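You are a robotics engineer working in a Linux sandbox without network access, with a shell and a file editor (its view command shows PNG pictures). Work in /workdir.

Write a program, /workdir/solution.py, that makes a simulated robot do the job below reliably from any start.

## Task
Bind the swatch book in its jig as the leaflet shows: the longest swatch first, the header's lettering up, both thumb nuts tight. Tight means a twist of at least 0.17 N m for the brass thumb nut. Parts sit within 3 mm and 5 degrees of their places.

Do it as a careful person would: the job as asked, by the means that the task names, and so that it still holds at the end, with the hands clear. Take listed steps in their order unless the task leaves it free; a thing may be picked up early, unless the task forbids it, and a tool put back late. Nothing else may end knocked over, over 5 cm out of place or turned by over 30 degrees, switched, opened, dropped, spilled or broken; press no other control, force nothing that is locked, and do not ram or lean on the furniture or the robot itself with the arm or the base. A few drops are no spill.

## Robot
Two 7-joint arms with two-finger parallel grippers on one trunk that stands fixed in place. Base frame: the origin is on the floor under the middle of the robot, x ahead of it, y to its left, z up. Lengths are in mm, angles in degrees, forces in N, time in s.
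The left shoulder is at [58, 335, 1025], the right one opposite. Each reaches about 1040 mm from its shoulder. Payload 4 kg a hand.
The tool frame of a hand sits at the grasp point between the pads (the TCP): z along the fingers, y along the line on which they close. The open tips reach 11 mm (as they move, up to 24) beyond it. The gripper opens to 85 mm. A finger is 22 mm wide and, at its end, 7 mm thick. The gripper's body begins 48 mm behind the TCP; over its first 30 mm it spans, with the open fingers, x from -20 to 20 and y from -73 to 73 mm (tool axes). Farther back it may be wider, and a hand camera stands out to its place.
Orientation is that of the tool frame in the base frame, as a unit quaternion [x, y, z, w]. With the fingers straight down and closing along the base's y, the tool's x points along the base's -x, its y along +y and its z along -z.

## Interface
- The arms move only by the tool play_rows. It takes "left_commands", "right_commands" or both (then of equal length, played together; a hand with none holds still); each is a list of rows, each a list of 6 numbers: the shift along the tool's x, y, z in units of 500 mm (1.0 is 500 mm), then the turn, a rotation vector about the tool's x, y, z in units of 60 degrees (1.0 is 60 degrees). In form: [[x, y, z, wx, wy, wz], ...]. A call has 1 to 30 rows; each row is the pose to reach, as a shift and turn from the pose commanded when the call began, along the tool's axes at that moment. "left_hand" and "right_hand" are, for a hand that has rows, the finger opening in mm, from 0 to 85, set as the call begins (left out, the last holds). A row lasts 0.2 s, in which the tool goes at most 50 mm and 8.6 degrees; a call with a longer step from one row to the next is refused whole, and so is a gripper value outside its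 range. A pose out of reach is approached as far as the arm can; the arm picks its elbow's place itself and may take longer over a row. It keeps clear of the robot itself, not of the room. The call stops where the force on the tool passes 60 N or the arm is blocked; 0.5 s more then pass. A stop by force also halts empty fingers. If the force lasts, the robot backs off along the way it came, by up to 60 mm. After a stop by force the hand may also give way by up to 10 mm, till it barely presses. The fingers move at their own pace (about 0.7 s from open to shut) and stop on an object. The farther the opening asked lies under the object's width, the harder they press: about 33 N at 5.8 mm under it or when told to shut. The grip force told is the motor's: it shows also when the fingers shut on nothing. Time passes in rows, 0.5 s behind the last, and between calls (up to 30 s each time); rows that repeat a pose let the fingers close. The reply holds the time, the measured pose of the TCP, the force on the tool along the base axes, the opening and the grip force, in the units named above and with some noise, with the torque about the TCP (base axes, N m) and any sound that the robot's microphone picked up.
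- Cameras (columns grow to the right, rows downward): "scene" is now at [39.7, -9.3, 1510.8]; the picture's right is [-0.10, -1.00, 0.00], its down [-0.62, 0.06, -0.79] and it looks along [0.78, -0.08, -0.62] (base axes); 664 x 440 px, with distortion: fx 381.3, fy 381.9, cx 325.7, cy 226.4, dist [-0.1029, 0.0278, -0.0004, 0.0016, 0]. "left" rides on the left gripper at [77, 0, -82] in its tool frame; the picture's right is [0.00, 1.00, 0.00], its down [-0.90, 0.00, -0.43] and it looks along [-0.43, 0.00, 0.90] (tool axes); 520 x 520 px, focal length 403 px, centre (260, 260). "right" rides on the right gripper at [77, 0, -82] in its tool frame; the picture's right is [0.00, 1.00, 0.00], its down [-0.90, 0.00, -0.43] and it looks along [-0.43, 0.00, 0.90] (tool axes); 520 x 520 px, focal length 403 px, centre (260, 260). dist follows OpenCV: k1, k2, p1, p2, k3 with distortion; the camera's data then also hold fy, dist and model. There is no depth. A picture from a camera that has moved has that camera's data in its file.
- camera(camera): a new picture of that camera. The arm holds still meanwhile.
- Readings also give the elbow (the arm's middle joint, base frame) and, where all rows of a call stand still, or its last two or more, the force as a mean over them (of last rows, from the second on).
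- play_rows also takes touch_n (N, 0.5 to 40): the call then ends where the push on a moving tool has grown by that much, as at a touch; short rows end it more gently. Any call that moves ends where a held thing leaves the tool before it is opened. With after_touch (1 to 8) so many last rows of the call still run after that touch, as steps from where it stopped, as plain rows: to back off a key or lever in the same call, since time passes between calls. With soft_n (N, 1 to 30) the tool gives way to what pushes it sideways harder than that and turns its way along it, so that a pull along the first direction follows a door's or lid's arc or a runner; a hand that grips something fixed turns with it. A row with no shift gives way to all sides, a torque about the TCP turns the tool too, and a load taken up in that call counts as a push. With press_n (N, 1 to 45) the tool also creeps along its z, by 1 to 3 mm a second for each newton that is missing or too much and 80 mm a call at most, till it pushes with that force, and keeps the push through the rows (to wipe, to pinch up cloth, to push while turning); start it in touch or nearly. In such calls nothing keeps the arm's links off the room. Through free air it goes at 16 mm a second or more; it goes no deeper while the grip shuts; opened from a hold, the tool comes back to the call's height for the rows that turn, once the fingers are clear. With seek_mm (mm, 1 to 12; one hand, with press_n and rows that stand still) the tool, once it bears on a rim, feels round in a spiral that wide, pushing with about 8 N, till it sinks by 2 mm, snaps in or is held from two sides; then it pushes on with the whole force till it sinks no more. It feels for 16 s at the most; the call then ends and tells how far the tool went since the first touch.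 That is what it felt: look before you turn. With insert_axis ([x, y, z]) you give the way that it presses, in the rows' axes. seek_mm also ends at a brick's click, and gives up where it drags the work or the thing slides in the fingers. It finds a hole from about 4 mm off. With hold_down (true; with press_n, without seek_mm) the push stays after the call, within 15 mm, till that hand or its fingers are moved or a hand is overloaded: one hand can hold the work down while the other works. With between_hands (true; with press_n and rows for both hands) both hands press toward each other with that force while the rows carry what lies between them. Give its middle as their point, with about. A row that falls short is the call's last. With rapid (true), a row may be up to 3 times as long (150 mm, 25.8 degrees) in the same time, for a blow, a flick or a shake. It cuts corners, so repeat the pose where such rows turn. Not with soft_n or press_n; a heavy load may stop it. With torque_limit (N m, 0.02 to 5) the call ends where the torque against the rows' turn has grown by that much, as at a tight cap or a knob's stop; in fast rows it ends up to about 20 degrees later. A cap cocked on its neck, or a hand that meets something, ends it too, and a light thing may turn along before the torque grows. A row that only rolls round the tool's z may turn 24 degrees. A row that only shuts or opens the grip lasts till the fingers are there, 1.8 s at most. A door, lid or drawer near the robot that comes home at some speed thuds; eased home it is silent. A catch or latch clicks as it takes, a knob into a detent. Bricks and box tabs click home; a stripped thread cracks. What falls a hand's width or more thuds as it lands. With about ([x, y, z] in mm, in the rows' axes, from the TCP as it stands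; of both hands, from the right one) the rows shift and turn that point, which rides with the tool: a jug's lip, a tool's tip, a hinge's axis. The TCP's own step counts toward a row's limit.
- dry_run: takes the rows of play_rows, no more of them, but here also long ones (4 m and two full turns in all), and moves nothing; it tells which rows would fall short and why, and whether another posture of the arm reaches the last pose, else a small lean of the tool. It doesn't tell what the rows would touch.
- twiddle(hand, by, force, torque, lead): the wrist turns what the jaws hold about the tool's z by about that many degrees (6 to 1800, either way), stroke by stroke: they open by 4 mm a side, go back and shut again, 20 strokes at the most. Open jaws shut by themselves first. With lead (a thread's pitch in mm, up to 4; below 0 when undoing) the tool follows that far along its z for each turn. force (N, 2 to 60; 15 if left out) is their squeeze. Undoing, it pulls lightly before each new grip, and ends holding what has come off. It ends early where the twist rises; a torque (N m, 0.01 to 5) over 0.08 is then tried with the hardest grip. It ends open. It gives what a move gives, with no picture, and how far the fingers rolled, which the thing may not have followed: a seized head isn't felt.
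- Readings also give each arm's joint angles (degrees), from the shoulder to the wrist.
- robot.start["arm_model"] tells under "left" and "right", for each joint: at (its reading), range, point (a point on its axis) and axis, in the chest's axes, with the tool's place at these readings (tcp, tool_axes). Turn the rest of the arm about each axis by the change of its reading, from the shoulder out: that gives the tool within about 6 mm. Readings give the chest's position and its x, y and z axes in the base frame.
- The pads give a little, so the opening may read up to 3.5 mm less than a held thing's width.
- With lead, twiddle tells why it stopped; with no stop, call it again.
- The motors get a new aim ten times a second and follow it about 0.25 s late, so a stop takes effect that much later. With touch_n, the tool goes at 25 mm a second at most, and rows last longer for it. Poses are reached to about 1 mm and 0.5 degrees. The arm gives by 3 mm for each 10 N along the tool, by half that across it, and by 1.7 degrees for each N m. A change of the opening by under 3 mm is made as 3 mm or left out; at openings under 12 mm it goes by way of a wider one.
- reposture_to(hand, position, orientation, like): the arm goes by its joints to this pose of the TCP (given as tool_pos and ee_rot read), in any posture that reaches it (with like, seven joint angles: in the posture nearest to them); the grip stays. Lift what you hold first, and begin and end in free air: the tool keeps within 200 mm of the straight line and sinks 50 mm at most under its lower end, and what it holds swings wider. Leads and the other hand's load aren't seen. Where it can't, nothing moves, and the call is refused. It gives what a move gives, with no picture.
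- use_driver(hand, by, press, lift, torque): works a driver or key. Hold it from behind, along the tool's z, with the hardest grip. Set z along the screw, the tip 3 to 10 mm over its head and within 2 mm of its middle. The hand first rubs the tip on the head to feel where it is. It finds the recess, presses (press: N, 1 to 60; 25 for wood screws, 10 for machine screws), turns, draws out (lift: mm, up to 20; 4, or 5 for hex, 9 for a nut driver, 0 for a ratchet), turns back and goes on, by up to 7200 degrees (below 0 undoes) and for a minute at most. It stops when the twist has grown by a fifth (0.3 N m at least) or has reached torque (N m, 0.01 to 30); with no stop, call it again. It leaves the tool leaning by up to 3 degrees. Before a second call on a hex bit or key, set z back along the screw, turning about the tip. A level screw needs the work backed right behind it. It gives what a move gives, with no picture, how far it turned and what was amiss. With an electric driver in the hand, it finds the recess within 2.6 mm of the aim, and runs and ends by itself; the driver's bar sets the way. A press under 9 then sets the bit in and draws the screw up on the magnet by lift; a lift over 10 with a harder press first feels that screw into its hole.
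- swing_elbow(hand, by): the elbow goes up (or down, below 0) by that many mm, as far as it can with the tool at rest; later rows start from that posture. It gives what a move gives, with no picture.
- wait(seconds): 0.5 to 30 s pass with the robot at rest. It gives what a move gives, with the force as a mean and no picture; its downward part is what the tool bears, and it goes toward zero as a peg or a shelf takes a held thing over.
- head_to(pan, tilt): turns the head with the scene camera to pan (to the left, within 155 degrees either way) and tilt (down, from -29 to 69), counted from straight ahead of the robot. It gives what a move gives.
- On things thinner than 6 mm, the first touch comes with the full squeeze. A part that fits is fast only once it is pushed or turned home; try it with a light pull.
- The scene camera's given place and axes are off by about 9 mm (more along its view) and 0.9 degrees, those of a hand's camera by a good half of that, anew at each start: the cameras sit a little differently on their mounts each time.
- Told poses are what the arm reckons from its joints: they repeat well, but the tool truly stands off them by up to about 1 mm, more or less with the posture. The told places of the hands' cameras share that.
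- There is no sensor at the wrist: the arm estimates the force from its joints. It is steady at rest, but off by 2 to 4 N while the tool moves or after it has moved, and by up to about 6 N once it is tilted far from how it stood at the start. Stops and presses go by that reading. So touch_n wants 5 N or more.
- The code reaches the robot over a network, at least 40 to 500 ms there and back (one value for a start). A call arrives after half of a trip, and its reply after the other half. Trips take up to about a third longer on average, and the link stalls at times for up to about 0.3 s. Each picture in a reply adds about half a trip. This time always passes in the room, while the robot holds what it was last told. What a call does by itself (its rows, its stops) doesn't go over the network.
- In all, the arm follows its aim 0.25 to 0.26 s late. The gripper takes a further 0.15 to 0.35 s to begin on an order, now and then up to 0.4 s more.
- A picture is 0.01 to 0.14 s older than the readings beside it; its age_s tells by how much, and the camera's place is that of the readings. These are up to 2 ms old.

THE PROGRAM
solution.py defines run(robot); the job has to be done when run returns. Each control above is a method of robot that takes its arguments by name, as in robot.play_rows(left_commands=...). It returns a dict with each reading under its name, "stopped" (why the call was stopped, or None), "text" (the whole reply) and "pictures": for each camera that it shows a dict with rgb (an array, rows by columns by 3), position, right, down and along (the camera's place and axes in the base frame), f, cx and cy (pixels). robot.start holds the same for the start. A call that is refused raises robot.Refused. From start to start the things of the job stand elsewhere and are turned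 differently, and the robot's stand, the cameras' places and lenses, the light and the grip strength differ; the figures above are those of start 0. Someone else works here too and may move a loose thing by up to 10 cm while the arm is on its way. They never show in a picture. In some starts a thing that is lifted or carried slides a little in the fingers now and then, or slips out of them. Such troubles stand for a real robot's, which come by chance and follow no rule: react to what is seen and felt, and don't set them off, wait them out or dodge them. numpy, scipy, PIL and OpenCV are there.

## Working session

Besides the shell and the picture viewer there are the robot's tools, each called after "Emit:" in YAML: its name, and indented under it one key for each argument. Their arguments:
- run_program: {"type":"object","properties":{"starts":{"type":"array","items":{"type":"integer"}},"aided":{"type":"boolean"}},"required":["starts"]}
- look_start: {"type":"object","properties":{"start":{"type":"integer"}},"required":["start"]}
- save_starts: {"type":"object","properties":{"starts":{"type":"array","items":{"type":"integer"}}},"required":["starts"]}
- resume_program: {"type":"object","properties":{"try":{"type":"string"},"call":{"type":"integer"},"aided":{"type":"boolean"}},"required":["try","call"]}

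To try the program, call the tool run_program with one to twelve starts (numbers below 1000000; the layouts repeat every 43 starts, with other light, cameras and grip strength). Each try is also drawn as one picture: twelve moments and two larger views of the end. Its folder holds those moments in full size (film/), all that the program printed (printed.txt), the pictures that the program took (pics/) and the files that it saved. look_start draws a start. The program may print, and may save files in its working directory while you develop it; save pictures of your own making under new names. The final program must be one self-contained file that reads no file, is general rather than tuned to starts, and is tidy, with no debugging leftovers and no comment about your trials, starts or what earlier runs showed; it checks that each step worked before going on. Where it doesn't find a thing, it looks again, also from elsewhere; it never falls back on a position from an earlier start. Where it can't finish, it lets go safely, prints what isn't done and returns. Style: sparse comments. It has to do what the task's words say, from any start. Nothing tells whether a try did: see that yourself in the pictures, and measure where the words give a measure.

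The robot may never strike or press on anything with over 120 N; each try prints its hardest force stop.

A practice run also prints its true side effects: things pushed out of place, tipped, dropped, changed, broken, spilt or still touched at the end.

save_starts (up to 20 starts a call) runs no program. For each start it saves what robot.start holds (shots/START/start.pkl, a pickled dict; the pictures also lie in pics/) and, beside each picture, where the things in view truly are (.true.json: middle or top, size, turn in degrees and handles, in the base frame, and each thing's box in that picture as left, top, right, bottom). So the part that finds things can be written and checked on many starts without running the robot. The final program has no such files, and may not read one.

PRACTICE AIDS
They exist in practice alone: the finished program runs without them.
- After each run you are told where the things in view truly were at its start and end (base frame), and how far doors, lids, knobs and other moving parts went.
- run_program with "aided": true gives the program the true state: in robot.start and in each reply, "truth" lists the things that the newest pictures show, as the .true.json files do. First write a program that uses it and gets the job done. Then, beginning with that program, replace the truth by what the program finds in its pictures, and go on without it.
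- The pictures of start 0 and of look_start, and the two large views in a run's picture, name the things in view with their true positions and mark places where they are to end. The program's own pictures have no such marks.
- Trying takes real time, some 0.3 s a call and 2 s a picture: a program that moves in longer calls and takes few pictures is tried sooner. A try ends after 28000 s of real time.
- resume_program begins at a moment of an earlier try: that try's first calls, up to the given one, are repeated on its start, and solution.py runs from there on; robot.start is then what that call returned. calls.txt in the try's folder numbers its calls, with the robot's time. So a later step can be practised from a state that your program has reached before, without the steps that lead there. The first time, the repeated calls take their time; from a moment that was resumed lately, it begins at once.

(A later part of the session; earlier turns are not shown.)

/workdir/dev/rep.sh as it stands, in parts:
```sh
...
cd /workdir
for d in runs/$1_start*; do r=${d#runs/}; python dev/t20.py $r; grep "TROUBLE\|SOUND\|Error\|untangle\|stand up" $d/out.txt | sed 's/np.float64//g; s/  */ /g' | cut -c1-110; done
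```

```bash
cd /workdir; for s in 860 861 862 863 864 865; do echo == $s; grep "DROP\|drag\|touched\|TROUBLE\|RESULT\|SAVED\|stop\|Error\|SOUND" runs/055_start$s/out.txt | sed 's/np.float64//g; s/  */ /g' | cut -c1-260; done
```

```text
== 860
8 t20 SOUND key: taken 
10 t28 SOUND key: left_mean force [-1.07, 1.32, -0.11]
10 t28 SOUND key: right_mean force [0.21, -0.12, 0.17]
48 t81 SOUND key: every row is in reach 
60 t107 DROP: 225 mm swatch 20 [737.8 30.1 851.8 67.64 49.9 -0.12]
62 t110 TROUBLE: dropped
86 t146 SAVED: 1 False {225: (([757.36, 105.39, 774.06, -0. , 0. , 71.33]), (0.002759242281747156))}
93 t160 SOUND key: stopped in row 4 (right hand) the force on the tool changed by as much as was asked; the commanded pose now lies on the row's line
93 t160 stop: right ["stopped in row 4 (right hand): the force on the tool changed by as much as was asked; the commanded pose now lies on the row's line, as far along as the tool got"]
93 t160 TROUBLE: the fingers met something
122 t203 SAVED: 2 False {225: (([757.36, 105.26, 774.13, -0. , 0. , 71.27]), (0.00260015036390936))}
129 t217 SOUND key: stopped in row 6 (right hand) the force on the tool changed by as much as was asked; the commanded pose now lies on the row's line
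129 t217 stop: right ["stopped in row 6 (right hand): the force on the tool changed by as much as was asked; the commanded pose now lies on the row's line, as far along as the tool got"]
129 t217 TROUBLE: the fingers met something
157 t258 SAVED: 3 False {225: (([757.84, 105.28, 774.04, -0. , 0. , 71.04]), (0.002461600289587574))}
159 t267 drag: 225 mm swatch left [707.8 -46.6 800.59 -30.18 20. -0. ] [ -31.06 -115.91 0. ] 0.55
162 t278 TROUBLE: the fingers did not meet it
186 t309 SAVED: 4 False {225: (([748.47, 113.8 , 774.06, -0. , 0. , 75.38]), (0.0028074998554158638))}
212 t343 RESULT: 225 mm swatch None
221 t356 SOUND key: stopped in row 3 (right hand) the held thing left the tool; the commanded pose is now the measured one
221 t356 stop: right ['stopped in row 3 (right hand): the held thing left the tool; the commanded pose is now the measured one']
221 t356 TROUBLE: it slipped out of the fingers
250 t396 SAVED: 5 False {}
259 t412 DROP: 190 mm swatch 13 [ 735.57 -110.73 851.41 50.85 30.07 -2.15]
261 t416 TROUBLE: dropped
284 t448 SAVED: 6 False {190: (([774.6 , -62.32, 775.27, -4.04, -8.02, 50.83]), (8.691217516046597))}
317 t490 RESULT: 190 mm swatch None
328 t507 DROP: 155 mm swatch 5 [736.76 119.06 851.31 16.98 39.82 -0.45]
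330 t510 TROUBLE: dropped
353 t546 SAVED: 7 False {155: (([778.65, 132.24, 765.65, -0. , 0. , 16.8 ]), (0.0009006887094363612))}
381 t583 RESULT: 155 mm swatch None
392 t601 DROP: 120 mm swatch 18 [ 736.41 -140.91 851.21 54.16 34.96 -2.41]
394 t604 TROUBLE: dropped
418 t639 SAVED: 8 False {120: (([ 748.98, -123.97, 773.26, 5.99, -11.44, 53.15]), (12.453780012010975))}
444 t672 RESULT: 120 mm swatch None
457 t696 SOUND key: stopped in row 3 (left hand) the held thing left the tool; the commanded pose is now the measured one
457 t696 stop: left ['stopped in row 3 (left hand): the held thing left the tool; the commanded pose is now the measured one']
457 t696 TROUBLE: it slipped out of the fingers
483 t730 SAVED: 9 False {}
494 t751 DROP: header 13 [743.58 106.07 840.34 -90.08 40.06 -0.01]
496 t754 TROUBLE: dropped
521 t787 SAVED: 10 False {91: (([729.51, 102.9 , 775.3 , -29.59, -22.86, 72.89]), (34.82051710603506))}
523 t797 drag: header left [737.91 126.98 801.83 -16.68 20. 0. ] [-84.85 84.85 0. ] 0.12
526 t808 SOUND key: stopped in row 20 (left hand) the force on the tool changed by as much as was asked; the commanded pose now lies on the row's line
526 t808 stop: left ["stopped in row 20 (left hand): the force on the tool changed by as much as was asked; the commanded pose now lies on the row's line, as far along as the tool got"]
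526 t808 touched: -3.13 [-0.4, 0.5, 1.2]
527 t815 dragged: [ 3.74 -3.64 -23.53] [2.8, -5.4, 9.6] ['chest axes: [[1.0, 0.0, 0.0001], [0.0, 1.0, 0.0002], [-0.0001, -0.0002, 1.0]]', 'head pan, tilt: [-4.2, 47.1]']
548 t842 SAVED: 11 False {91: (([729.07, 102.5 , 767.5 , -10.14, -6.28, 62.32]), (11.349088937124746))}
550 t853 drag: header left [719.22 79.14 793.99 -20.84 20. -0. ] [-86.93 23.29 0. ] 0.11
553 t864 SOUND key: stopped in row 18 (left hand) the force on the tool changed by as much as was asked; the commanded pose now lies on the row's line
553 t864 stop: left ["stopped in row 18 (left hand): the force on the tool changed by as much as was asked; the commanded pose now lies on the row's line, as far along as the tool got"]
553 t864 touched: 0.71 [-0.5, 0.8, 1.2]
554 t868 dragged: [ 4.91 -0.64 -15.69] [3.9, -0.2, 7.7] ['chest axes: [[1.0, 0.0, 0.0], [0.0, 1.0, 0.0001], [0.0, -0.0001, 1.0]]', 'head pan, tilt: [-4.2, 47.1]']
574 t896 SAVED: 12 False {91: (([723.13, 98.24, 764.47, -14.42, -8.53, 53.02]), (16.158119232604275))}
576 t905 drag: header left [709.88 77. 790.52 -21.28 20. 0. ] [-86.93 23.29 0. ] 0.10
579 t915 SOUND key: stopped in row 17 (left hand) the force on the tool changed by as much as was asked; the commanded pose now lies on the row's line
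579 t915 stop: left ["stopped in row 17 (left hand): the force on the tool changed by as much as was asked; the commanded pose now lies on the row's line, as far along as the tool got"]
579 t915 touched: 0.78 [-1.2, 0.2, 2.0]
580 t920 dragged: [ 5.95 -0.69 -12.12] [5.6, -0.6, 8.4] ['chest axes: [[1.0, 0.0, 0.0001], [0.0, 1.0, 0.0001], [-0.0001, -0.0001, 1.0]]', 'head pan, tilt: [-4.2, 47.1]']
601 t947 SAVED: 13 False {91: (([ 714.17, 96.55, 764.14, 9.53, -25.12, -135.23]), (20.95421077098845))}
603 t958 drag: header left [697.37 78.46 790.78 -21.54 20. -0. ] [-77.94 45. 0. ] 0.12
606 t969 stop: left ["stopped in row 20 (left hand): the force on the tool changed by as much as was asked; the commanded pose now lies on the row's line, as far along as the tool got"]
606 t969 touched: -0.48 [-1.0, -0.2, 1.4]
607 t974 dragged: [ 3.47 -3.06 -12.68] [4.3, -2.1, 6.9] ['chest axes: [[1.0, 0.0, 0.0001], [0.0, 1.0, 0.0001], [-0.0001, -0.0001, 1.0]]', 'head pan, tilt: [-4.2, 47.1]']
608 t975 TROUBLE: it is out of reach
632 t1006 SAVED: 14 False {91: (([712.51, 98.29, 763.94, -14.15, -5.73, 40.57]), (14.950121822401726))}
634 t1015 drag: header left [695.13 80.85 790.29 -21.43 20. 0. ] [-57.96 15.53 0. ] 0.12
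637 t1025 stop: left ["stopped in row 20 (left hand): the force on the tool changed by as much as was asked; the commanded pose now lies on the row's line, as far along as the tool got"]
637 t1025 touched: -0.29 [-0.8, 0.0, 1.9]
638 t1029 dragged: [ 1.73 -0.38 -11.89] [1.8, 0.6, 4.2] ['chest axes: [[1.0, 0.0, 0.0], [0.0, 1.0, 0.0], [0.0, 0.0, 1.0]]', 'head pan, tilt: [-4.2, 47.1]']
658 t1056 SAVED: 15 False {91: (([ 712.59, 97.99, 764.16, 7.47, -18.15, -138.6 ]), (15.142683264294025))}
660 t1065 drag: header left [695.09 80.7 790.44 -21.44 20. 0. ] [-57.96 15.53 0. ] 0.12
663 t1075 stop: left ["stopped in row 18 (left hand): the force on the tool changed by as much as was asked; the commanded pose now lies on the row's line, as far along as the tool got"]
663 t1075 touched: -0.64 [-0.7, 0.9, 0.8]
664 t1078 dragged: [ 4.57 -0.33 -2.04] [4.0, -0.7, 7.4] ['chest axes: [[1.0, 0.0, 0.0001], [0.0, 1.0, 0.0], [-0.0001, 0.0, 1.0]]', 'head pan, tilt: [-4.2, 47.1]']
685 t1107 SAVED: 16 False {91: (([662.9 , 116.22, 763.83, 3.62, -5.49, 47.13]), (6.393664414912394))}
715 t1147 RESULT: header None
== 861
9 t23 SOUND key: taken 
11 t31 SOUND key: left_mean force [-1.95, -0.09, 1.07]
11 t31 SOUND key: right_mean force [-0.71, -1.18, -0.26]
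44 t68 SOUND key: every row is in reach 
52 t85 SOUND key: stopped in row 10 (right hand) the held thing left the tool; the commanded pose is now the measured one
52 t85 stop: right ['stopped in row 10 (right hand): the held thing left the tool; the commanded pose is now the measured one']
52 t85 TROUBLE: it slipped out of the fingers
75 t118 SAVED: 1 False {225: (([701.48, 138.72, 772.03, -0. , 0. , 31.77]), (0.001700966745288972))}
102 t159 RESULT: 225 mm swatch None
113 t179 DROP: 190 mm swatch 22 [679.81 -65.6 833.85 89.92 20.06 0.05]
115 t183 TROUBLE: dropped
141 t220 SAVED: 2 False {190: (([679.88, -3.39, 771.94, 0. , -0. , 90.94]), (0.00020623891637259643))}
147 t229 RESULT: 190 mm swatch None
156 t241 DROP: 155 mm swatch 6 [637.87 43.78 850.38 30.35 29.83 0.12]
158 t245 TROUBLE: dropped
180 t277 SAVED: 3 False {155: (([671.22, 69.66, 772.89, -16.93, -3.42, 26.55]), (17.11981963956227))}
214 t323 RESULT: 155 mm swatch None
225 t343 DROP: 120 mm swatch 26 [647.03 -61.51 836.8 89.93 20.09 0.01]
227 t347 TROUBLE: dropped
253 t383 SAVED: 4 False {}
285 t433 SAVED: 5 False {120: (([633.75, -39.76, 771.07, -28.1 , -27.53, 86.8 ]), (35.53085277154787))}
287 t442 drag: 120 mm swatch left [635.25 -95.48 797.92 -36.48 20. 0. ] [-84.85 -84.85 0. ] 0.19
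290 t452 SOUND key: stopped in row 18 (left hand) the force on the tool changed by as much as was asked; the commanded pose now lies on the row's line
290 t452 stop: left ["stopped in row 18 (left hand): the force on the tool changed by as much as was asked; the commanded pose now lies on the row's line, as far along as the tool got"]
290 t452 touched: 4.78 [-2.1, -0.5, 3.1]
291 t459 dragged: [ 3.91 3.13 -19.82] [1.3, 5.3, 8.7] ['chest axes: [[1.0, 0.0, 0.0001], [0.0, 1.0, -0.0001], [-0.0001, 0.0001, 1.0]]', 'head pan, tilt: [-17.7, 56.6]']
312 t486 SAVED: 6 False {120: (([632.19, -40.53, 770.1 , -26.4 , -25.84, 87.82]), (33.29191036842587))}
314 t496 drag: 120 mm swatch left [634.28 -96.25 797.12 -36.57 20. 0. ] [-84.85 -84.85 0. ] 0.19
317 t507 SOUND key: stopped in row 17 (left hand) the force on the tool changed by as much as was asked; the commanded pose now lies on the row's line
317 t507 stop: left ["stopped in row 17 (left hand): the force on the tool changed by as much as was asked; the commanded pose now lies on the row's line, as far along as the tool got"]
317 t507 touched: 3.48 [-2.3, 0.4, 2.5]
318 t513 dragged: [ 3.87 1.9 -18.72] [0.4, 4.9, 8.5] ['chest axes: [[1.0, 0.0, 0.0001], [0.0, 1.0, -0.0001], [-0.0001, 0.0001, 1.0]]', 'head pan, tilt: [-17.7, 56.6]']
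338 t540 SAVED: 7 False {120: (([629.44, -41.25, 770.01, -24.51, -24.86, 89.42]), (31.356250200421766))}
340 t550 drag: 120 mm swatch left [632.85 -96.94 796.82 -36.69 20. 0. ] [-84.85 -84.85 0. ] 0.17
343 t560 stop: left ["stopped in row 17 (left hand): the force on the tool changed by as much as was asked; the commanded pose now lies on the row's line, as far along as the tool got"]
343 t560 touched: 3.68 [-2.3, 1.2, 3.2]
344 t567 dragged: [ 7.01 1.9 -18.42] [2.8, 5.3, 10.5] ['chest axes: [[1.0, 0.0, 0.0001], [0.0, 1.0, -0.0002], [-0.0001, 0.0002, 1.0]]', 'head pan, tilt: [-17.7, 56.6]']
365 t595 SAVED: 8 False {120: (([629.93, -51.02, 742.72, 0. , -0. , 92.01]), (0.00013166396590984214))}
365 t595 TROUBLE: it is out of reach
386 t627 SAVED: 9 False {120: (([627.01, -42.01, 769.34, -23.56, -23.8 , 89.92]), (30.0551867835485))}
388 t638 drag: 120 mm swatch left [630.68 -97.7 796.28 -36.84 20. -0. ] [ -60. -103.92 0. ] 0.17
391 t648 stop: left ["stopped in row 18 (left hand): the force on the tool changed by as much as was asked; the commanded pose now lies on the row's line, as far along as the tool got"]
391 t648 touched: 2.12 [-3.2, 0.9, 2.5]
392 t655 dragged: [ 4.12 3.22 -17.98] [-0.6, 5.8, 8.9] ['chest axes: [[1.0, 0.0, 0.0001], [0.0, 1.0, -0.0002], [-0.0001, 0.0002, 1.0]]', 'head pan, tilt: [-17.7, 56.6]']
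413 t683 SAVED: 10 False {120: (([625.37, -43.44, 767.36, -0. , 0. , 92.41]), (0.0002110997424332351))}
415 t696 drag: 120 mm swatch left [629.3 -99.13 793.9 -37. 20. 0. ] [ -60. -103.92 0. ] 0.16
418 t707 SOUND key: stopped in row 19 (left hand) the force on the tool changed by as much as was asked; the commanded pose now lies on the row's line
418 t707 stop: left ["stopped in row 19 (left hand): the force on the tool changed by as much as was asked; the commanded pose now lies on the row's line, as far along as the tool got"]
418 t707 touched: -2.20 [-1.9, 0.8, 3.2]
419 t714 dragged: [ 3.5 2.65 -15.6 ] [0.4, 5.3, 9.8] ['chest axes: [[1.0, 0.0, 0.0001], [0.0, 1.0, -0.0001], [-0.0001, 0.0001, 1.0]]', 'head pan, tilt: [-17.7, 56.6]']
439 t740 SAVED: 11 False {120: (([624.98, -44.14, 766.52, -0. , 0. , 92.84]), (0.00011226068355153728))}
441 t755 drag: 120 mm swatch left [629.31 -99.8 793.06 -37.04 20. 0. ] [ -60. -103.92 0. ] 0.15
444 t766 SOUND key: stopped in row 20 (left hand) the force on the tool changed by as much as was asked; the commanded pose now lies on the row's line
444 t766 stop: left ["stopped in row 20 (left hand): the force on the tool changed by as much as was asked; the commanded pose now lies on the row's line, as far along as the tool got"]
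444 t766 touched: -1.66 [-3.8, 1.6, 2.8]
445 t773 dragged: [ 4.69 2.63 -14.56] [0.0, 5.3, 9.5] ['chest axes: [[1.0, 0.0, 0.0001], [0.0, 1.0, -0.0002], [-0.0001, 0.0002, 1.0]]', 'head pan, tilt: [-17.7, 56.6]']
466 t801 SAVED: 12 False {120: (([624.31, -45.18, 765.74, 0. , -0. , 93.49]), (8.246764011529605e-05))}
468 t816 drag: 120 mm swatch left [ 629.26 -100.81 792.28 -37.11 20. 0. ] [ -60. -103.92 0. ] 0.15
471 t827 SOUND key: stopped in row 21 (left hand) the force on the tool changed by as much as was asked; the commanded pose now lies on the row's line
471 t827 stop: left ["stopped in row 21 (left hand): the force on the tool changed by as much as was asked; the commanded pose now lies on the row's line, as far along as the tool got"]
471 t827 touched: -0.98 [-1.5, 0.0, 3.1]
472 t834 dragged: [ 3.64 2.13 -14.08] [-0.5, 6.5, 8.5] ['chest axes: [[1.0, 0.0, 0.0001], [0.0, 1.0, -0.0002], [-0.0001, 0.0002, 1.0]]', 'head pan, tilt: [-17.7, 56.6]']
473 t835 TROUBLE: it is out of reach
496 t864 SAVED: 13 False {120: (([623.6 , -45.76, 765.09, -0. , -0. , 93.73]), (8.880887641641834e-05))}
498 t879 drag: 120 mm swatch left [ 628.77 -101.38 791.63 -37.17 20. 0. ] [ -60. -103.92 0. ] 0.15
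501 t890 stop: left ["stopped in row 19 (left hand): the force on the tool changed by as much as was asked; the commanded pose now lies on the row's line, as far along as the tool got"]
501 t890 touched: -0.43 [-2.9, 0.3, 1.6]
502 t896 dragged: [ 4.83 2.81 -13.43] [0.2, 6.0, 9.2] ['chest axes: [[1.0, 0.0, 0.0001], [0.0, 1.0, -0.0002], [-0.0001, 0.0002, 1.0]]', 'head pan, tilt: [-17.7, 56.6]']
523 t925 SAVED: 14 False {120: (([624.95, -46.21, 761.05, -9.3 , -7.94, 93.22]), (10.917006477755628))}
525 t937 drag: 120 mm swatch left [ 629.83 -101.84 788.71 -37.15 20. 0. ] [ -60. -103.92 0. ] 0.15
528 t949 stop: left ["stopped in row 19 (left hand): the force on the tool changed by as much as was asked; the commanded pose now lies on the row's line, as far along as the tool got"]
528 t949 touched: 0.29 [-2.6, 1.0, 3.2]
529 t955 dragged: [ 1.97 -0.14 -4.51] [-2.7, 5.4, 10.1] ['chest axes: [[1.0, 0.0, 0.0002], [0.0, 1.0, -0.0001], [-0.0002, 0.0001, 1.0]]', 'head pan, tilt: [-17.7, 56.6]']
549 t983 SAVED: 15 False {120: (([ 586.55, -147.18, 757.38, -0. , -0. , 75.96]), (0.00035007114145420645))}
582 t1023 RESULT: 120 mm swatch None
591 t1036 DROP: header 4 [596.56 -52.46 850.28 90.18 30.05 0.01]
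593 t1039 TROUBLE: dropped
616 t1074 SAVED: 16 False {91: (([603.48, -47.27, 774.43, 5.97, -0.27, 89.64]), (5.382309372217924))}
< truncated lines 159-336 >
...25: (([750.88, 135.06, 771.72, -0. , 0. , 30.24]), (0.0019038895795606419))}
111 t187 RESULT: 225 mm swatch None
122 t210 DROP: 190 mm swatch 16 [685.44 -76.32 851.23 89.82 24.95 -0.01]
124 t213 TROUBLE: dropped
147 t253 SAVED: 2 False {190: (([681.78, -15.13, 764.63, -14.47, -13.74, 89.49]), (17.969931187676607))}
150 t266 drag: 190 mm swatch left [ 683.88 -140.86 792.27 -37.05 20. 0. ] [ -60. -103.92 0. ] 0.30
153 t279 SOUND key: stopped in row 20 (left hand) the force on the tool changed by as much as was asked; the commanded pose now lies on the row's line
153 t279 stop: left ["stopped in row 20 (left hand): the force on the tool changed by as much as was asked; the commanded pose now lies on the row's line, as far along as the tool got"]
153 t279 touched: 0.23 [0.7, 1.2, 1.9]
154 t286 dragged: [ 4.42 1.58 -14.07] [0.1, 5.4, 8.9] ['chest axes: [[1.0, 0.0, 0.0002], [0.0, 1.0, -0.0002], [-0.0002, 0.0002, 1.0]]', 'head pan, tilt: [-10.0, 49.4]']
174 t319 SAVED: 3 False {190: (([682.06, -16.56, 764.32, -14.79, -14.04, 89.66]), (18.354407945827216))}
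176 t332 drag: 190 mm swatch left [ 684.59 -142.29 792.05 -37.1 20. 0. ] [ -60. -103.92 0. ] 0.30
179 t344 SOUND key: stopped in row 19 (left hand) the force on the tool changed by as much as was asked; the commanded pose now lies on the row's line
179 t344 stop: left ["stopped in row 19 (left hand): the force on the tool changed by as much as was asked; the commanded pose now lies on the row's line, as far along as the tool got"]
179 t344 touched: 0.55 [0.2, -0.1, 2.3]
180 t350 dragged: [ 5.81 3.61 -13.75] [2.5, 6.6, 8.5] ['chest axes: [[1.0, 0.0, 0.0001], [0.0, 1.0, -0.0002], [-0.0001, 0.0002, 1.0]]', 'head pan, tilt: [-10.0, 49.4]']
200 t381 SAVED: 4 False {190: (([681.8 , -17.26, 764.22, -14.47, -14.09, 89.92]), (18.16640327561905))}
202 t393 drag: 190 mm swatch left [ 684.93 -142.98 791.52 -37.13 20. 0. ] [ -60. -103.92 0. ] 0.30
205 t407 stop: left ["stopped in row 20 (left hand): the force on the tool changed by as much as was asked; the commanded pose now lies on the row's line, as far along as the tool got"]
205 t407 touched: 0.58 [-0.1, -0.2, 1.8]
206 t414 dragged: [ 4.37 3.01 -13.32] [0.5, 6.4, 9.2] ['chest axes: [[1.0, 0.0, 0.0002], [0.0, 1.0, -0.0002], [-0.0002, 0.0002, 1.0]]', 'head pan, tilt: [-10.0, 49.4]']
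227 t448 SAVED: 5 False {190: (([681.52, -18.63, 764.89, -14.26, -13.88, 90.37]), (17.879449274720713))}
229 t462 drag: 190 mm swatch left [ 685.57 -144.34 792.33 -37.18 20. -0. ] [ -60. -103.92 0. ] 0.31
232 t476 stop: left ["stopped in row 20 (left hand): the force on the tool changed by as much as was asked; the commanded pose now lies on the row's line, as far along as the tool got"]
232 t476 touched: -0.43 [0.8, 0.5, 1.8]
233 t482 dragged: [ 4.63 2.77 -14.13] [1.3, 6.1, 10.3] ['chest axes: [[1.0, 0.0, 0.0002], [0.0, 1.0, -0.0002], [-0.0002, 0.0002, 1.0]]', 'head pan, tilt: [-10.0, 49.4]']
234 t485 TROUBLE: it is out of reach
258 t519 SAVED: 6 False {190: (([681.46, -18.68, 764.16, -13.78, -13.78, 90.78]), (17.49440644664188))}
260 t532 drag: 190 mm swatch left [ 686.4 -144.37 791.2 -37.14 20. 0. ] [ -60. -103.92 0. ] 0.31
263 t545 stop: left ["stopped in row 19 (left hand): the force on the tool changed by as much as was asked; the commanded pose now lies on the row's line, as far along as the tool got"]
263 t545 touched: 0.90 [-1.0, 0.1, 2.1]
264 t552 dragged: [ 5. 2.59 -12.9 ] [1.4, 6.0, 9.5] ['chest axes: [[1.0, 0.0, 0.0002], [0.0, 1.0, -0.0002], [-0.0002, 0.0002, 1.0]]', 'head pan, tilt: [-10.0, 49.4]']
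284 t584 SAVED: 7 False {190: (([681.61, -19.95, 763.87, -14.14, -14. , 91.29]), (17.837019307617055))}
286 t598 drag: 190 mm swatch left [ 687.68 -145.6 791.29 -37.16 20. 0. ] [ -60. -103.92 0. ] 0.32
289 t611 stop: left ["stopped in row 19 (left hand): the force on the tool changed by as much as was asked; the commanded pose now lies on the row's line, as far along as the tool got"]
289 t611 touched: 0.81 [-0.2, 1.3, 1.6]
290 t617 dragged: [ 3.82 2.03 -13.29] [1.0, 6.0, 7.3] ['chest axes: [[1.0, 0.0, 0.0001], [0.0, 1.0, -0.0001], [-0.0001, 0.0001, 1.0]]', 'head pan, tilt: [-10.0, 49.4]']
311 t650 SAVED: 8 False {190: (([681.28, -19.95, 764.65, -13.79, -13.97, 91.3 ]), (17.595710201459504))}
313 t664 drag: 190 mm swatch left [ 687.38 -145.6 791.64 -37.17 20. -0. ] [ -60. -103.92 0. ] 0.31
316 t678 SOUND key: stopped in row 18 (left hand) the force on the tool changed by as much as was asked; the commanded pose now lies on the row's line
316 t678 stop: left ["stopped in row 18 (left hand): the force on the tool changed by as much as was asked; the commanded pose now lies on the row's line, as far along as the tool got"]
316 t678 touched: 0.06 [0.4, 0.1, 0.6]
317 t684 dragged: [ 3.22 2.93 -13.64] [2.3, 5.6, 9.1] ['chest axes: [[1.0, 0.0, 0.0002], [0.0, 1.0, -0.0002], [-0.0002, 0.0002, 1.0]]', 'head pan, tilt: [-10.0, 49.4]']
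337 t719 SAVED: 9 False {190: (([680.63, -20.35, 764.85, -12.97, -13.45, 91.29]), (16.75014738232277))}
339 t732 drag: 190 mm swatch left [ 686.62 -146.01 791.37 -37.23 20. 0. ] [-84.85 -84.85 0. ] 0.31
342 t744 stop: left ["stopped in row 18 (left hand): the force on the tool changed by as much as was asked; the commanded pose now lies on the row's line, as far along as the tool got"]
342 t744 touched: 0.33 [0.9, -0.4, 2.6]
343 t750 dragged: [ 4.93 3.06 -13.07] [3.1, 4.7, 8.7] ['chest axes: [[1.0, 0.0, 0.0001], [0.0, 1.0, -0.0002], [-0.0001, 0.0002, 1.0]]', 'head pan, tilt: [-10.0, 49.4]']
344 t752 TROUBLE: it is out of reach
368 t789 SAVED: 10 False {190: (([680.35, -21.18, 763.74, -13.64, -13.49, 91.21]), (17.200915096296985))}
370 t803 drag: 190 mm swatch left [ 686.14 -146.85 791.12 -37.3 20. -0. ] [ -60. -103.92 0. ] 0.31
373 t817 stop: left ["stopped in row 19 (left hand): the force on the tool changed by as much as was asked; the commanded pose now lies on the row's line, as far along as the tool got"]
373 t817 touched: 0.58 [1.3, 0.5, 2.1]
374 t823 dragged: [ 3.86 2.97 -13.02] [2.9, 6.1, 8.4] ['chest axes: [[1.0, 0.0, 0.0001], [0.0, 1.0, -0.0002], [-0.0001, 0.0002, 1.0]]', 'head pan, tilt: [-10.0, 49.4]']
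395 t855 SAVED: 11 False {190: (([680.06, -21.05, 763.9 , -13.46, -13.55, 91.2 ]), (17.126703348679097))}
397 t870 drag: 190 mm swatch left [ 685.85 -146.72 790.95 -37.3 20. 0. ] [ -60. -103.92 0. ] 0.29
400 t883 stop: left ["stopped in row 20 (left hand): the force on the tool changed by as much as was asked; the commanded pose now lies on the row's line, as far along as the tool got"]
400 t883 touched: 0.85 [0.7, -0.8, 1.0]
401 t890 dragged: [ 5.65 3.34 -12.85] [2.3, 6.5, 8.6] ['chest axes: [[1.0, 0.0, 0.0001], [0.0, 1.0, -0.0002], [-0.0001, 0.0002, 1.0]]', 'head pan, tilt: [-10.0, 49.4]']
421 t922 SAVED: 12 False {190: (([679.37, -21.12, 763.42, -13.06, -12.66, 91.37]), (16.30646129781723))}
423 t935 drag: 190 mm swatch left [ 685.28 -146.79 791.12 -37.33 20. -0. ] [ -60. -103.92 0. ] 0.30
426 t948 stop: left ["stopped in row 19 (left hand): the force on the tool changed by as much as was asked; the commanded pose now lies on the row's line, as far along as the tool got"]
426 t948 touched: 0.38 [1.2, -0.2, 1.8]
427 t955 dragged: [ 3.02 1.71 -12.82] [2.1, 4.3, 9.1] ['chest axes: [[1.0, 0.0, 0.0001], [0.0, 1.0, -0.0002], [-0.0001, 0.0002, 1.0]]', 'head pan, tilt: [-10.0, 49.4]']
448 t990 SAVED: 13 False {190: (([679.26, -21.21, 763.75, -13.35, -13.34, 91.23]), (16.922562419049292))}
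450 t1004 drag: 190 mm swatch left [ 685.06 -146.88 790.92 -37.35 20. -0. ] [ -60. -103.92 0. ] 0.29
453 t1016 stop: left ["stopped in row 20 (left hand): the force on the tool changed by as much as was asked; the commanded pose now lies on the row's line, as far along as the tool got"]
453 t1016 touched: 0.48 [-0.4, -0.1, 2.7]
454 t1023 dragged: [ 4.34 2.3 -12.82] [3.6, 6.3, 9.5] ['chest axes: [[1.0, 0.0, 0.0001], [0.0, 1.0, -0.0002], [-0.0001, 0.0002, 1.0]]', 'head pan, tilt: [-10.0, 49.4]']
455 t1025 TROUBLE: it is out of reach
479 t1059 SAVED: 14 False {190: (([678.95, -22.19, 764.02, -13.26, -13.34, 91.15]), (16.86397137243809))}
481 t1072 drag: 190 mm swatch left [ 684.59 -147.87 791.04 -37.43 20. 0. ] [ -60. -103.92 0. ] 0.28
484 t1085 stop: left ["stopped in row 19 (left hand): the force on the tool changed by as much as was asked; the commanded pose now lies on the row's line, as far along as the tool got"]
484 t1085 touched: 0.66 [0.6, -1.1, 1.8]
485 t1091 dragged: [ 5.31 3.09 -12.64] [2.0, 5.0, 9.2] ['chest axes: [[1.0, 0.0, 0.0002], [0.0, 1.0, -0.0002], [-0.0002, 0.0002, 1.0]]', 'head pan, tilt: [-10.0, 49.4]']
505 t1122 SAVED: 15 False {190: (([678.84, -21.68, 764.17, -12.58, -13.1 , 91.15]), (16.292473609506942))}
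507 t1136 drag: 190 mm swatch left [ 684.46 -147.36 790.56 -37.4 20. -0. ] [ -60. -103.92 0. ] 0.28
510 t1150 stop: left ["stopped in row 20 (left hand): the force on the tool changed by as much as was asked; the commanded pose now lies on the row's line, as far along as the tool got"]
510 t1150 touched: 0.74 [-1.0, -2.2, 1.4]
511 t1156 dragged: [ 3.24 2.08 -12.46] [3.7, 3.7, 7.4] ['chest axes: [[1.0, 0.0, 0.0001], [0.0, 1.0, -0.0001], [-0.0001, 0.0001, 1.0]]', 'head pan, tilt: [-10.0, 49.4]']
532 t1191 SAVED: 16 False {190: (([678.78, -21.75, 763.35, -12.71, -12.49, 91.39]), (15.97633580657138))}
534 t1204 drag: 190 mm swatch left [ 684.71 -147.41 790.79 -37.39 20. 0. ] [ -60. -103.92 0. ] 0.28
537 t1218 SOUND key: stopped in row 21 (left hand) the force on the tool changed by as much as was asked; the commanded pose now lies on the row's line
537 t1218 stop: left ["stopped in row 21 (left hand): the force on the tool changed by as much as was asked; the commanded pose now lies on the row's line, as far along as the tool got"]
537 t1218 touched: 0.71 [-0.5, -0.5, 2.2]
538 t1225 dragged: [ 5.29 2.94 -12.59] [3.0, 6.1, 10.2] ['chest axes: [[1.0, 0.0, 0.0001], [0.0, 1.0, -0.0002], [-0.0001, 0.0002, 1.0]]', 'head pan, tilt: [-10.0, 49.4]']
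558 t1257 SAVED: 17 False {190: (([678.32, -22.3 , 763.47, -13.16, -12.88, 91.28]), (16.51069318089129))}
560 t1270 drag: 190 mm swatch left [ 684.1 -147.98 791.01 -37.45 20. 0. ] [ -60. -103.92 0. ] 0.27
563 t1284 stop: left ["stopped in row 19 (left hand): the force on the tool changed by as much as was asked; the commanded pose now lies on the row's line, as far along as the tool got"]
563 t1284 touched: 0.19 [-0.7, 0.9, 2.7]
564 t1291 dragged: [ 4.2 2.4 -12.81] [2.5, 6.8, 10.0] ['chest axes: [[1.0, 0.0, 0.0001], [0.0, 1.0, -0.0002], [-0.0001, 0.0002, 1.0]]', 'head pan, tilt: [-10.0, 49.4]']
565 t1292 TROUBLE: it is out of reach
570 t1299 RESULT: 190 mm swatch it is out of reach
== 865
8 t21 SOUND key: taken 
10 t29 SOUND key: left_mean force [-0.49, -0.93, 1.26]
10 t29 SOUND key: right_mean force [0.31, 0.27, -1.87]
44 t74 SOUND key: every row is in reach 
52 t91 SOUND key: stopped in row 1 (right hand) the held thing left the tool; the commanded pose is now the measured one
52 t91 stop: right ['stopped in row 1 (right hand): the held thing left the tool; the commanded pose is now the measured one']
52 t91 TROUBLE: it slipped out of the fingers
91 t164 DROP: 225 mm swatch 28 [736.2 -81.3 836. 90.21 45.08 0.09]
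93 t168 TROUBLE: dropped
121 t215 SAVED: 1 False {225: (([734.94, -14.99, 764.6 , -11.31, -11.79, 89.34]), (14.716285476569338))}
165 t298 RESULT: 225 mm swatch None
176 t320 DROP: 190 mm swatch 25 [750.41 -69.79 836.17 90.21 30. -1.97]
178 t323 TROUBLE: dropped
205 t367 SAVED: 2 False {190: (([745.38, -16.08, 768.72, -20.79, -20.45, 89.87]), (26.198219529727076))}
206 t367 drag: 190 mm swatch right [ 750.6 -139.99 796.49 15.39 20. -0. ] [-84.85 -84.85 0. ] 0.35
208 t383 SOUND key: stopped in row 19 (right hand) the force on the tool changed by as much as was asked; the commanded pose now lies on the row's line
208 t383 stop: right ["stopped in row 19 (right hand): the force on the tool changed by as much as was asked; the commanded pose now lies on the row's line, as far along as the tool got"]
208 t383 touched: 0.51 [0.2, 0.6, 1.6]
209 t390 dragged: [ 4.46 4.84 -18.19] [4.4, 5.8, 8.2] ['chest axes: [[1.0, 0.0, 0.0001], [0.0, 1.0, -0.0002], [-0.0001, 0.0002, 1.0]]', 'head pan, tilt: [-8.1, 47.1]']
231 t428 SAVED: 3 False {190: (([743.43, -16.8 , 767.55, -19.08, -18.63, 90.96]), (23.898811418611334))}
255 t472 SOUND key: stopped in row 7 (right hand) the held thing left the tool; the commanded pose is now the measured one
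255 t472 stop: right ['stopped in row 7 (right hand): the held thing left the tool; the commanded pose is now the measured one']
255 t472 TROUBLE: it slipped out of the fingers
279 t512 SAVED: 4 False {190: (([589.61, -53.35, 755.25, -16.23, -14.98, 89.99]), (19.86064544799472))}
309 t558 RESULT: 190 mm swatch None
320 t580 DROP: 155 mm swatch 12 [737.14 13.5 849.89 44.94 34.77 -0.88]
322 t584 TROUBLE: dropped
345 t622 SAVED: 5 False {155: (([759.4 , 57.28, 776.54, -0. , -0. , 58.91]), (0.0004852710011690873))}
376 t667 RESULT: 155 mm swatch None
386 t684 DROP: 120 mm swatch 8 [ 740.27 -285.75 850.09 22.46 29.99 -0.74]
388 t688 TROUBLE: dropped
412 t727 SAVED: 6 False {120: (([ 761.67, -277.77, 766.03, -0. , 0. , 22.56]), (0.0003191457965348864))}
445 t772 RESULT: 120 mm swatch None
455 t788 DROP: header 8 [736.45 -80.25 849.84 90.04 39.83 -1.24]
457 t792 TROUBLE: dropped
480 t832 SAVED: 7 False {91: (([727.12, -62.99, 775.94, -29.63, -29.14, 91.29]), (37.094258437223104))}
482 t841 drag: header left [730.79 -89.49 803.28 -32.02 20. -0. ] [-84.85 -84.85 0. ] 0.09
485 t855 SOUND key: stopped in row 21 (left hand) the force on the tool changed by as much as was asked; the commanded pose now lies on the row's line
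485 t855 stop: left ["stopped in row 21 (left hand): the force on the tool changed by as much as was asked; the commanded pose now lies on the row's line, as far along as the tool got"]
485 t855 touched: -5.38 [-0.8, -0.6, 1.5]
486 t861 dragged: [ 0.36 -3.15 -16.98] [-0.3, -0.6, 8.4] ['chest axes: [[1.0, 0.0, 0.0002], [0.0, 1.0, 0.0], [-0.0002, 0.0, 1.0]]', 'head pan, tilt: [-8.1, 47.1]']
507 t894 SAVED: 8 False {91: (([ 672.23, -142.14, 758.73, 1.17, 0.09, 67.87]), (1.102407515213588))}
509 t904 drag: header left [ 664.21 -167.07 785.03 -39.45 20. 0. ] [-15.53 -57.96 0. ] 0.02
513 t918 SOUND key: stopped in row 19 (left hand) the force on the tool changed by as much as was asked; the commanded pose now lies on the row's line
513 t918 stop: left ["stopped in row 19 (left hand): the force on the tool changed by as much as was asked; the commanded pose now lies on the row's line, as far along as the tool got"]
513 t918 touched: 1.17 [-3.1, -2.4, 4.4]
514 t922 dragged: [2.22 1.22 1.17] [0.1, 4.3, 9.5] ['chest axes: [[1.0, 0.0, 0.0002], [0.0, 1.0, -0.0001], [-0.0002, 0.0001, 1.0]]', 'head pan, tilt: [-8.1, 47.1]']
536 t956 SAVED: 9 False {91: (([ 657.98, -199.07, 758.89, 2.21, -0.24, 66.96]), (2.098029197281942))}
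587 t1037 RESULT: header None
```

```bash
cd /workdir && for s in 862 863; do echo == $s; grep "DROP\|drag\|touched\|TROUBLE\|RESULT\|SAVED\|stop:\|Error" runs/055_start$s/out.txt | grep -v "as much as was asked" | sed 's/np.float64//g; s/  */ /g; s/\[.chest.*//' | cut -c1-170; done
```

```text
== 862
54 t106 DROP: 225 mm swatch 7 [648.55 77.39 851.02 22.4 30.01 0.1 ]
56 t110 TROUBLE: dropped
80 t152 SAVED: 1 False {225: (([708.19, 101.19, 772.36, 0. , 0. , 20.14]), (0.0007984961103173964))}
108 t203 RESULT: 225 mm swatch None
119 t226 DROP: 190 mm swatch 16 [ 636.71 -172.7 850.67 67.3 20.01 0.07]
121 t230 TROUBLE: dropped
145 t272 SAVED: 2 False {190: (([ 656.94, -123.51, 772.09, -0. , 0. , 67.03]), (1.5201007603895785e-05))}
148 t291 TROUBLE: it is no longer where it was
172 t333 SAVED: 3 False {190: (([ 655.86, -123.84, 776.09, 0. , -0. , 67.01]), (2.1548272614399955e-05))}
175 t342 TROUBLE: it is no longer where it was
200 t386 SAVED: 4 False {190: (([ 655.91, -124.5 , 776.28, 0. , -0. , 67.04]), (0.00022289870023085037))}
202 t395 drag: 190 mm swatch left [ 608.77 -240.61 802.82 -46.12 20. 0. ] [-84.85 -84.85 0. ] 0.21
206 t410 TROUBLE: the fingers did not meet it
231 t451 SAVED: 5 False {190: (([ 656.56, -123.74, 780.73, -0. , 0. , 66.97]), (7.32903884301371e-05))}
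264 t503 RESULT: 190 mm swatch None
277 t534 DROP: 155 mm swatch 25 [ 647.51 -119.64 836.69 90.18 30. -0.02]
279 t538 TROUBLE: dropped
306 t586 SAVED: 6 False {155: (([641.9 , -75.35, 771.99, -27.21, -27.02, 87.22]), (34.60280532486697))}
308 t597 drag: 155 mm swatch left [ 643.72 -166.18 798.8 -40.37 20. 0. ] [-84.85 -84.85 0. ] 0.29
312 t611 touched: 1.20 [-1.8, -1.7, 1.0]
313 t618 dragged: [ 6.63 3.33 -20.6 ] [4.2, 5.3, 8.0] 
335 t656 SAVED: 7 False {155: (([638.56, -77.72, 770.53, -24.39, -24.41, 89.66]), (30.980272242734692))}
337 t666 drag: 155 mm swatch left [ 643.22 -168.49 797.9 -40.52 20. 0. ] [-84.85 -84.85 0. ] 0.28
341 t680 touched: 1.20 [-1.8, -1.6, -0.8]
342 t687 dragged: [ 7.04 5.05 -19.7 ] [3.3, 6.0, 6.4] 
363 t724 SAVED: 8 False {155: (([636.05, -79.08, 769.88, -21.95, -22.25, 91.12]), (27.981115971276044))}
365 t735 drag: 155 mm swatch left [ 642.31 -169.79 797.29 -40.64 20. 0. ] [-84.85 -84.85 0. ] 0.26
369 t750 touched: 0.51 [-0.2, -0.4, 0.2]
370 t757 dragged: [ 6.74 2.74 -19.19] [4.3, 5.3, 7.8] 
391 t794 SAVED: 9 False {155: (([632.25, -80.26, 769.22, -19.82, -19.91, 92.11]), (25.101804895885724))}
424 t846 RESULT: 155 mm swatch None
434 t866 DROP: 120 mm swatch 11 [ 640.86 -293.62 850.67 36.04 20.05 0.04]
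436 t871 TROUBLE: dropped
460 t912 SAVED: 10 False {120: (([ 657.27, -281.87, 767.47, 11.38, 5.24, 35.74]), (12.324032034043135))}
492 t962 RESULT: 120 mm swatch None
501 t980 DROP: header 16 [681.51 -57.8 835.69 90.11 30.08 0. ]
503 t984 TROUBLE: dropped
531 t1034 SAVED: 11 False {91: (([675.92, -52.17, 799.42, 0. , -0. , 89.41]), (0.00010086460320943398))}
561 t1082 RESULT: header None
== 863
53 t85 DROP: 225 mm swatch 6 [651.35 228.32 850.87 22.32 9.88 0.08]
55 t88 TROUBLE: dropped
76 t114 SAVED: 1 False {225: (([707.47, 251.96, 772.17, -0. , 0. , 19.83]), (0.002241755984723237))}
86 t133 stop: right ['stopped in row 4 (right hand): the held thing left the tool; the commanded pose is now the measured one']
86 t133 TROUBLE: it slipped out of the fingers
109 t167 SAVED: 2 False {225: (([710.68, 251.57, 772.13, -0. , 0. , 19.38]), (0.001925779717197727))}
144 t216 RESULT: 225 mm swatch None
158 t244 DROP: 190 mm swatch 22 [679.3 43.9 834.1 90.04 25.15 -0.18]
160 t247 TROUBLE: dropped
187 t287 SAVED: 3 False {190: (([679.2 , 97.17, 771.2 , 0. , 0. , 90.18]), (0.000706231837501115))}
195 t302 RESULT: 190 mm swatch None
210 t336 DROP: 155 mm swatch 24 [636.1 21.9 838.1 90.44 35. -0.22]
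212 t340 TROUBLE: dropped
238 t379 SAVED: 4 False {155: (([629.1 , 67.68, 767.93, -19. , -18.72, 89.06]), (24.018810448751328))}
240 t390 drag: 155 mm swatch left [631.54 -22.89 794.9 -31.68 20. -0. ] [-84.85 -84.85 0. ] 0.30
243 t401 touched: 0.40 [2.5, 0.2, 0.2]
244 t408 dragged: [ 5.01 3.24 -16.9 ] [5.2, 6.4, 8.0] 
265 t439 SAVED: 5 False {155: (([629.74, 67.65, 768.63, -18.79, -19.72, 89.27]), (24.509410972756374))}
267 t450 drag: 155 mm swatch left [632.84 -22.91 794.52 -31.62 20. 0. ] [-84.85 -84.85 0. ] 0.25
270 t462 touched: 0.38 [1.6, 0.7, 0.7]
271 t468 dragged: [ 5.31 4.16 -16.22] [6.1, 7.0, 9.1] 
292 t497 SAVED: 6 False {155: (([627.17, 66.24, 766.65, -17.98, -18.3 , 90.18]), (23.038676069135718))}
294 t510 drag: 155 mm swatch left [631.28 -24.31 793.35 -31.8 20. -0. ] [-84.85 -84.85 0. ] 0.24
297 t521 touched: 0.75 [2.1, 1.2, 0.0]
298 t524 stop: left ['stops so far: 1, the hardest at 60 N', 'stopped in row 14 (left hand): the force on the tool passed its limit at 60 N (the readings are from after t
298 t524 TROUBLE: stopped in row 14 (left hand): the force on the tool passed its limit at 60 N (the readings are from after the stop); the commanded pose is now the meas
322 t558 SAVED: 7 False {155: (([623.58, 63.96, 759.87, 0. , -0. , 92.54]), (0.0005978208179587357))}
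323 t558 drag: 155 mm swatch right [629.35 -24.49 786.41 28.22 20. -0. ] [-84.85 -84.85 0. ] 0.22
325 t578 touched: 2.29 [-0.2, 1.8, 4.2]
326 t584 dragged: [ 3.6 2.94 -8.31] [0.9, 4.9, 9.6] ['head pan, tilt: [4.4, 51.4]', 'stops so far: 1, the hardest at 60 N']
348 t617 SAVED: 8 False {155: (([622.68, 63.04, 760.24, 0. , -0. , 92.21]), (0.00014526451160073162))}
349 t617 drag: 155 mm swatch right [627.94 -25.42 786.78 28.21 20. 0. ] [-84.85 -84.85 0. ] 0.22
351 t638 touched: 1.52 [-0.3, 0.4, 2.8]
352 t645 dragged: [ 3.42 4.28 -8.78] [3.6, 6.0, 8.4] ['head pan, tilt: [4.4, 51.4]', 'stops so far: 1, the hardest at 60 N']
375 t681 SAVED: 9 False {155: (([622.74, 62.5 , 760.91, -0. , -0. , 91.85]), (8.126561829978781e-05))}
376 t681 drag: 155 mm swatch right [627.44 -25.99 787.45 28.18 20. -0. ] [-84.85 -84.85 0. ] 0.22
378 t703 touched: 0.85 [-0.5, 0.3, 4.0]
379 t709 dragged: [ 1.92 3.04 -9.55] [3.4, 6.5, 9.8] ['head pan, tilt: [4.4, 51.4]', 'stops so far: 1, the hardest at 60 N']
401 t744 SAVED: 10 False {155: (([621.84, 62.29, 760.37, 0. , -0. , 91.92]), (0.00025832261694612793))}
402 t744 drag: 155 mm swatch right [626.63 -26.19 786.9 28.2 20. 0. ] [-84.85 -84.85 0. ] 0.21
404 t765 touched: 1.40 [-2.1, 0.6, 2.6]
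405 t772 dragged: [ 2.72 2.85 -8.8 ] [2.7, 6.7, 6.7] ['head pan, tilt: [4.4, 51.4]', 'stops so far: 1, the hardest at 60 N']
406 t774 TROUBLE: it is out of reach
432 t811 SAVED: 11 False {155: (([619.02, 56.11, 757.01, 0. , -0. , 91.34]), (0.00045922705900865304))}
433 t811 drag: 155 mm swatch right [622.92 -32.41 783.54 27.87 20. 0. ] [-84.85 -84.85 0. ] 0.20
435 t831 touched: 0.36 [-1.1, 1.9, 4.5]
436 t838 dragged: [ 2.53 2.26 -5.34] [1.1, 5.4, 8.0] ['head pan, tilt: [4.4, 51.4]', 'stops so far: 1, the hardest at 60 N']
458 t870 SAVED: 12 False {155: (([616.93, 44.88, 756.93, 0. , -0. , 88.4 ]), (0.0001418498087242196))}
459 t870 drag: 155 mm swatch right [616.24 -43.64 783.46 27.24 20. -0. ] [-84.85 -84.85 0. ] 0.20
461 t891 touched: 0.64 [0.2, 2.2, 4.3]
462 t897 dragged: [ 4.11 4.5 -5.36] [3.2, 8.0, 8.4] ['head pan, tilt: [4.4, 51.4]', 'stops so far: 1, the hardest at 60 N']
484 t932 SAVED: 13 False {155: (([616.66, 44.54, 756.85, -0. , 0. , 88.57]), (0.00012369114760517485))}
485 t932 drag: 155 mm swatch right [616.26 -44. 783.39 27.21 20. 0. ] [-84.85 -84.85 0. ] 0.20
487 t952 touched: 0.51 [-1.9, 1.1, 2.6]
488 t959 dragged: [ 3. 3.85 -5.19] [3.3, 7.2, 9.8] ['head pan, tilt: [4.4, 51.4]', 'stops so far: 1, the hardest at 60 N']
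511 t994 SAVED: 14 False {155: (([616.41, 45.54, 756.73, -0. , 0. , 88.39]), (0.0002926812768465956))}
512 t994 drag: 155 mm swatch right [615.71 -42.99 783.26 27.32 20. -0. ] [-84.85 -84.85 0. ] 0.19
514 t1013 touched: 0.84 [-1.6, 2.2, 6.6]
515 t1019 dragged: [ 2.24 3.14 -5.06] [2.3, 4.7, 9.5] ['head pan, tilt: [4.4, 51.4]', 'stops so far: 1, the hardest at 60 N']
516 t1021 TROUBLE: it is out of reach
542 t1056 SAVED: 15 False {155: (([616.93, 44.54, 757.2 , -0. , 0. , 88.34]), (0.00036147308161957054))}
543 t1056 drag: 155 mm swatch right [616.15 -43.98 783.74 27.22 20. 0. ] [-84.85 -84.85 0. ] 0.19
545 t1076 touched: 0.16 [0.2, 2.3, 4.8]
546 t1082 dragged: [ 3. 3.84 -5.64] [3.0, 5.8, 7.1] ['head pan, tilt: [4.4, 51.4]', 'stops so far: 1, the hardest at 60 N']
568 t1115 SAVED: 16 False {155: (([616.49, 44.4 , 757.05, -0. , 0. , 88.07]), (0.00026365022328042755))}
569 t1115 drag: 155 mm swatch right [615.3 -44.11 783.59 27.25 20. 0. ] [-84.85 -84.85 0. ] 0.20
571 t1135 touched: 0.31 [-0.9, 1.8, 4.1]
572 t1142 dragged: [ 3.65 3.56 -5.69] [3.0, 5.5, 9.4] ['head pan, tilt: [4.4, 51.4]', 'stops so far: 1, the hardest at 60 N']
594 t1174 SAVED: 17 False {155: (([617.34, 45.46, 757.24, -0. , 0. , 88.07]), (8.038177994792194e-05))}
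595 t1174 drag: 155 mm swatch right [616.14 -43.05 783.78 27.3 20. -0. ] [-84.85 -84.85 0. ] 0.20
597 t1194 touched: 0.22 [-1.6, 1.4, 1.2]
598 t1200 dragged: [ 2.92 3.3 -5.78] [2.5, 4.7, 8.2] ['head pan, tilt: [4.4, 51.4]', 'stops so far: 1, the hardest at 60 N']
621 t1236 SAVED: 18 False {155: (([616.04, 44.86, 756.75, 0. , -0. , 87.99]), (0.00012713202763938673))}
622 t1236 drag: 155 mm swatch right [614.72 -43.64 783.28 27.31 20. -0. ] [-84.85 -84.85 0. ] 0.19
624 t1257 touched: 0.72 [-0.9, 2.3, 1.1]
625 t1263 dragged: [ 3.64 2.09 -4.98] [2.5, 6.6, 6.8] ['head pan, tilt: [4.4, 51.4]', 'stops so far: 1, the hardest at 60 N']
626 t1265 TROUBLE: it is out of reach
631 t1270 RESULT: 155 mm swatch it is out of reach
```

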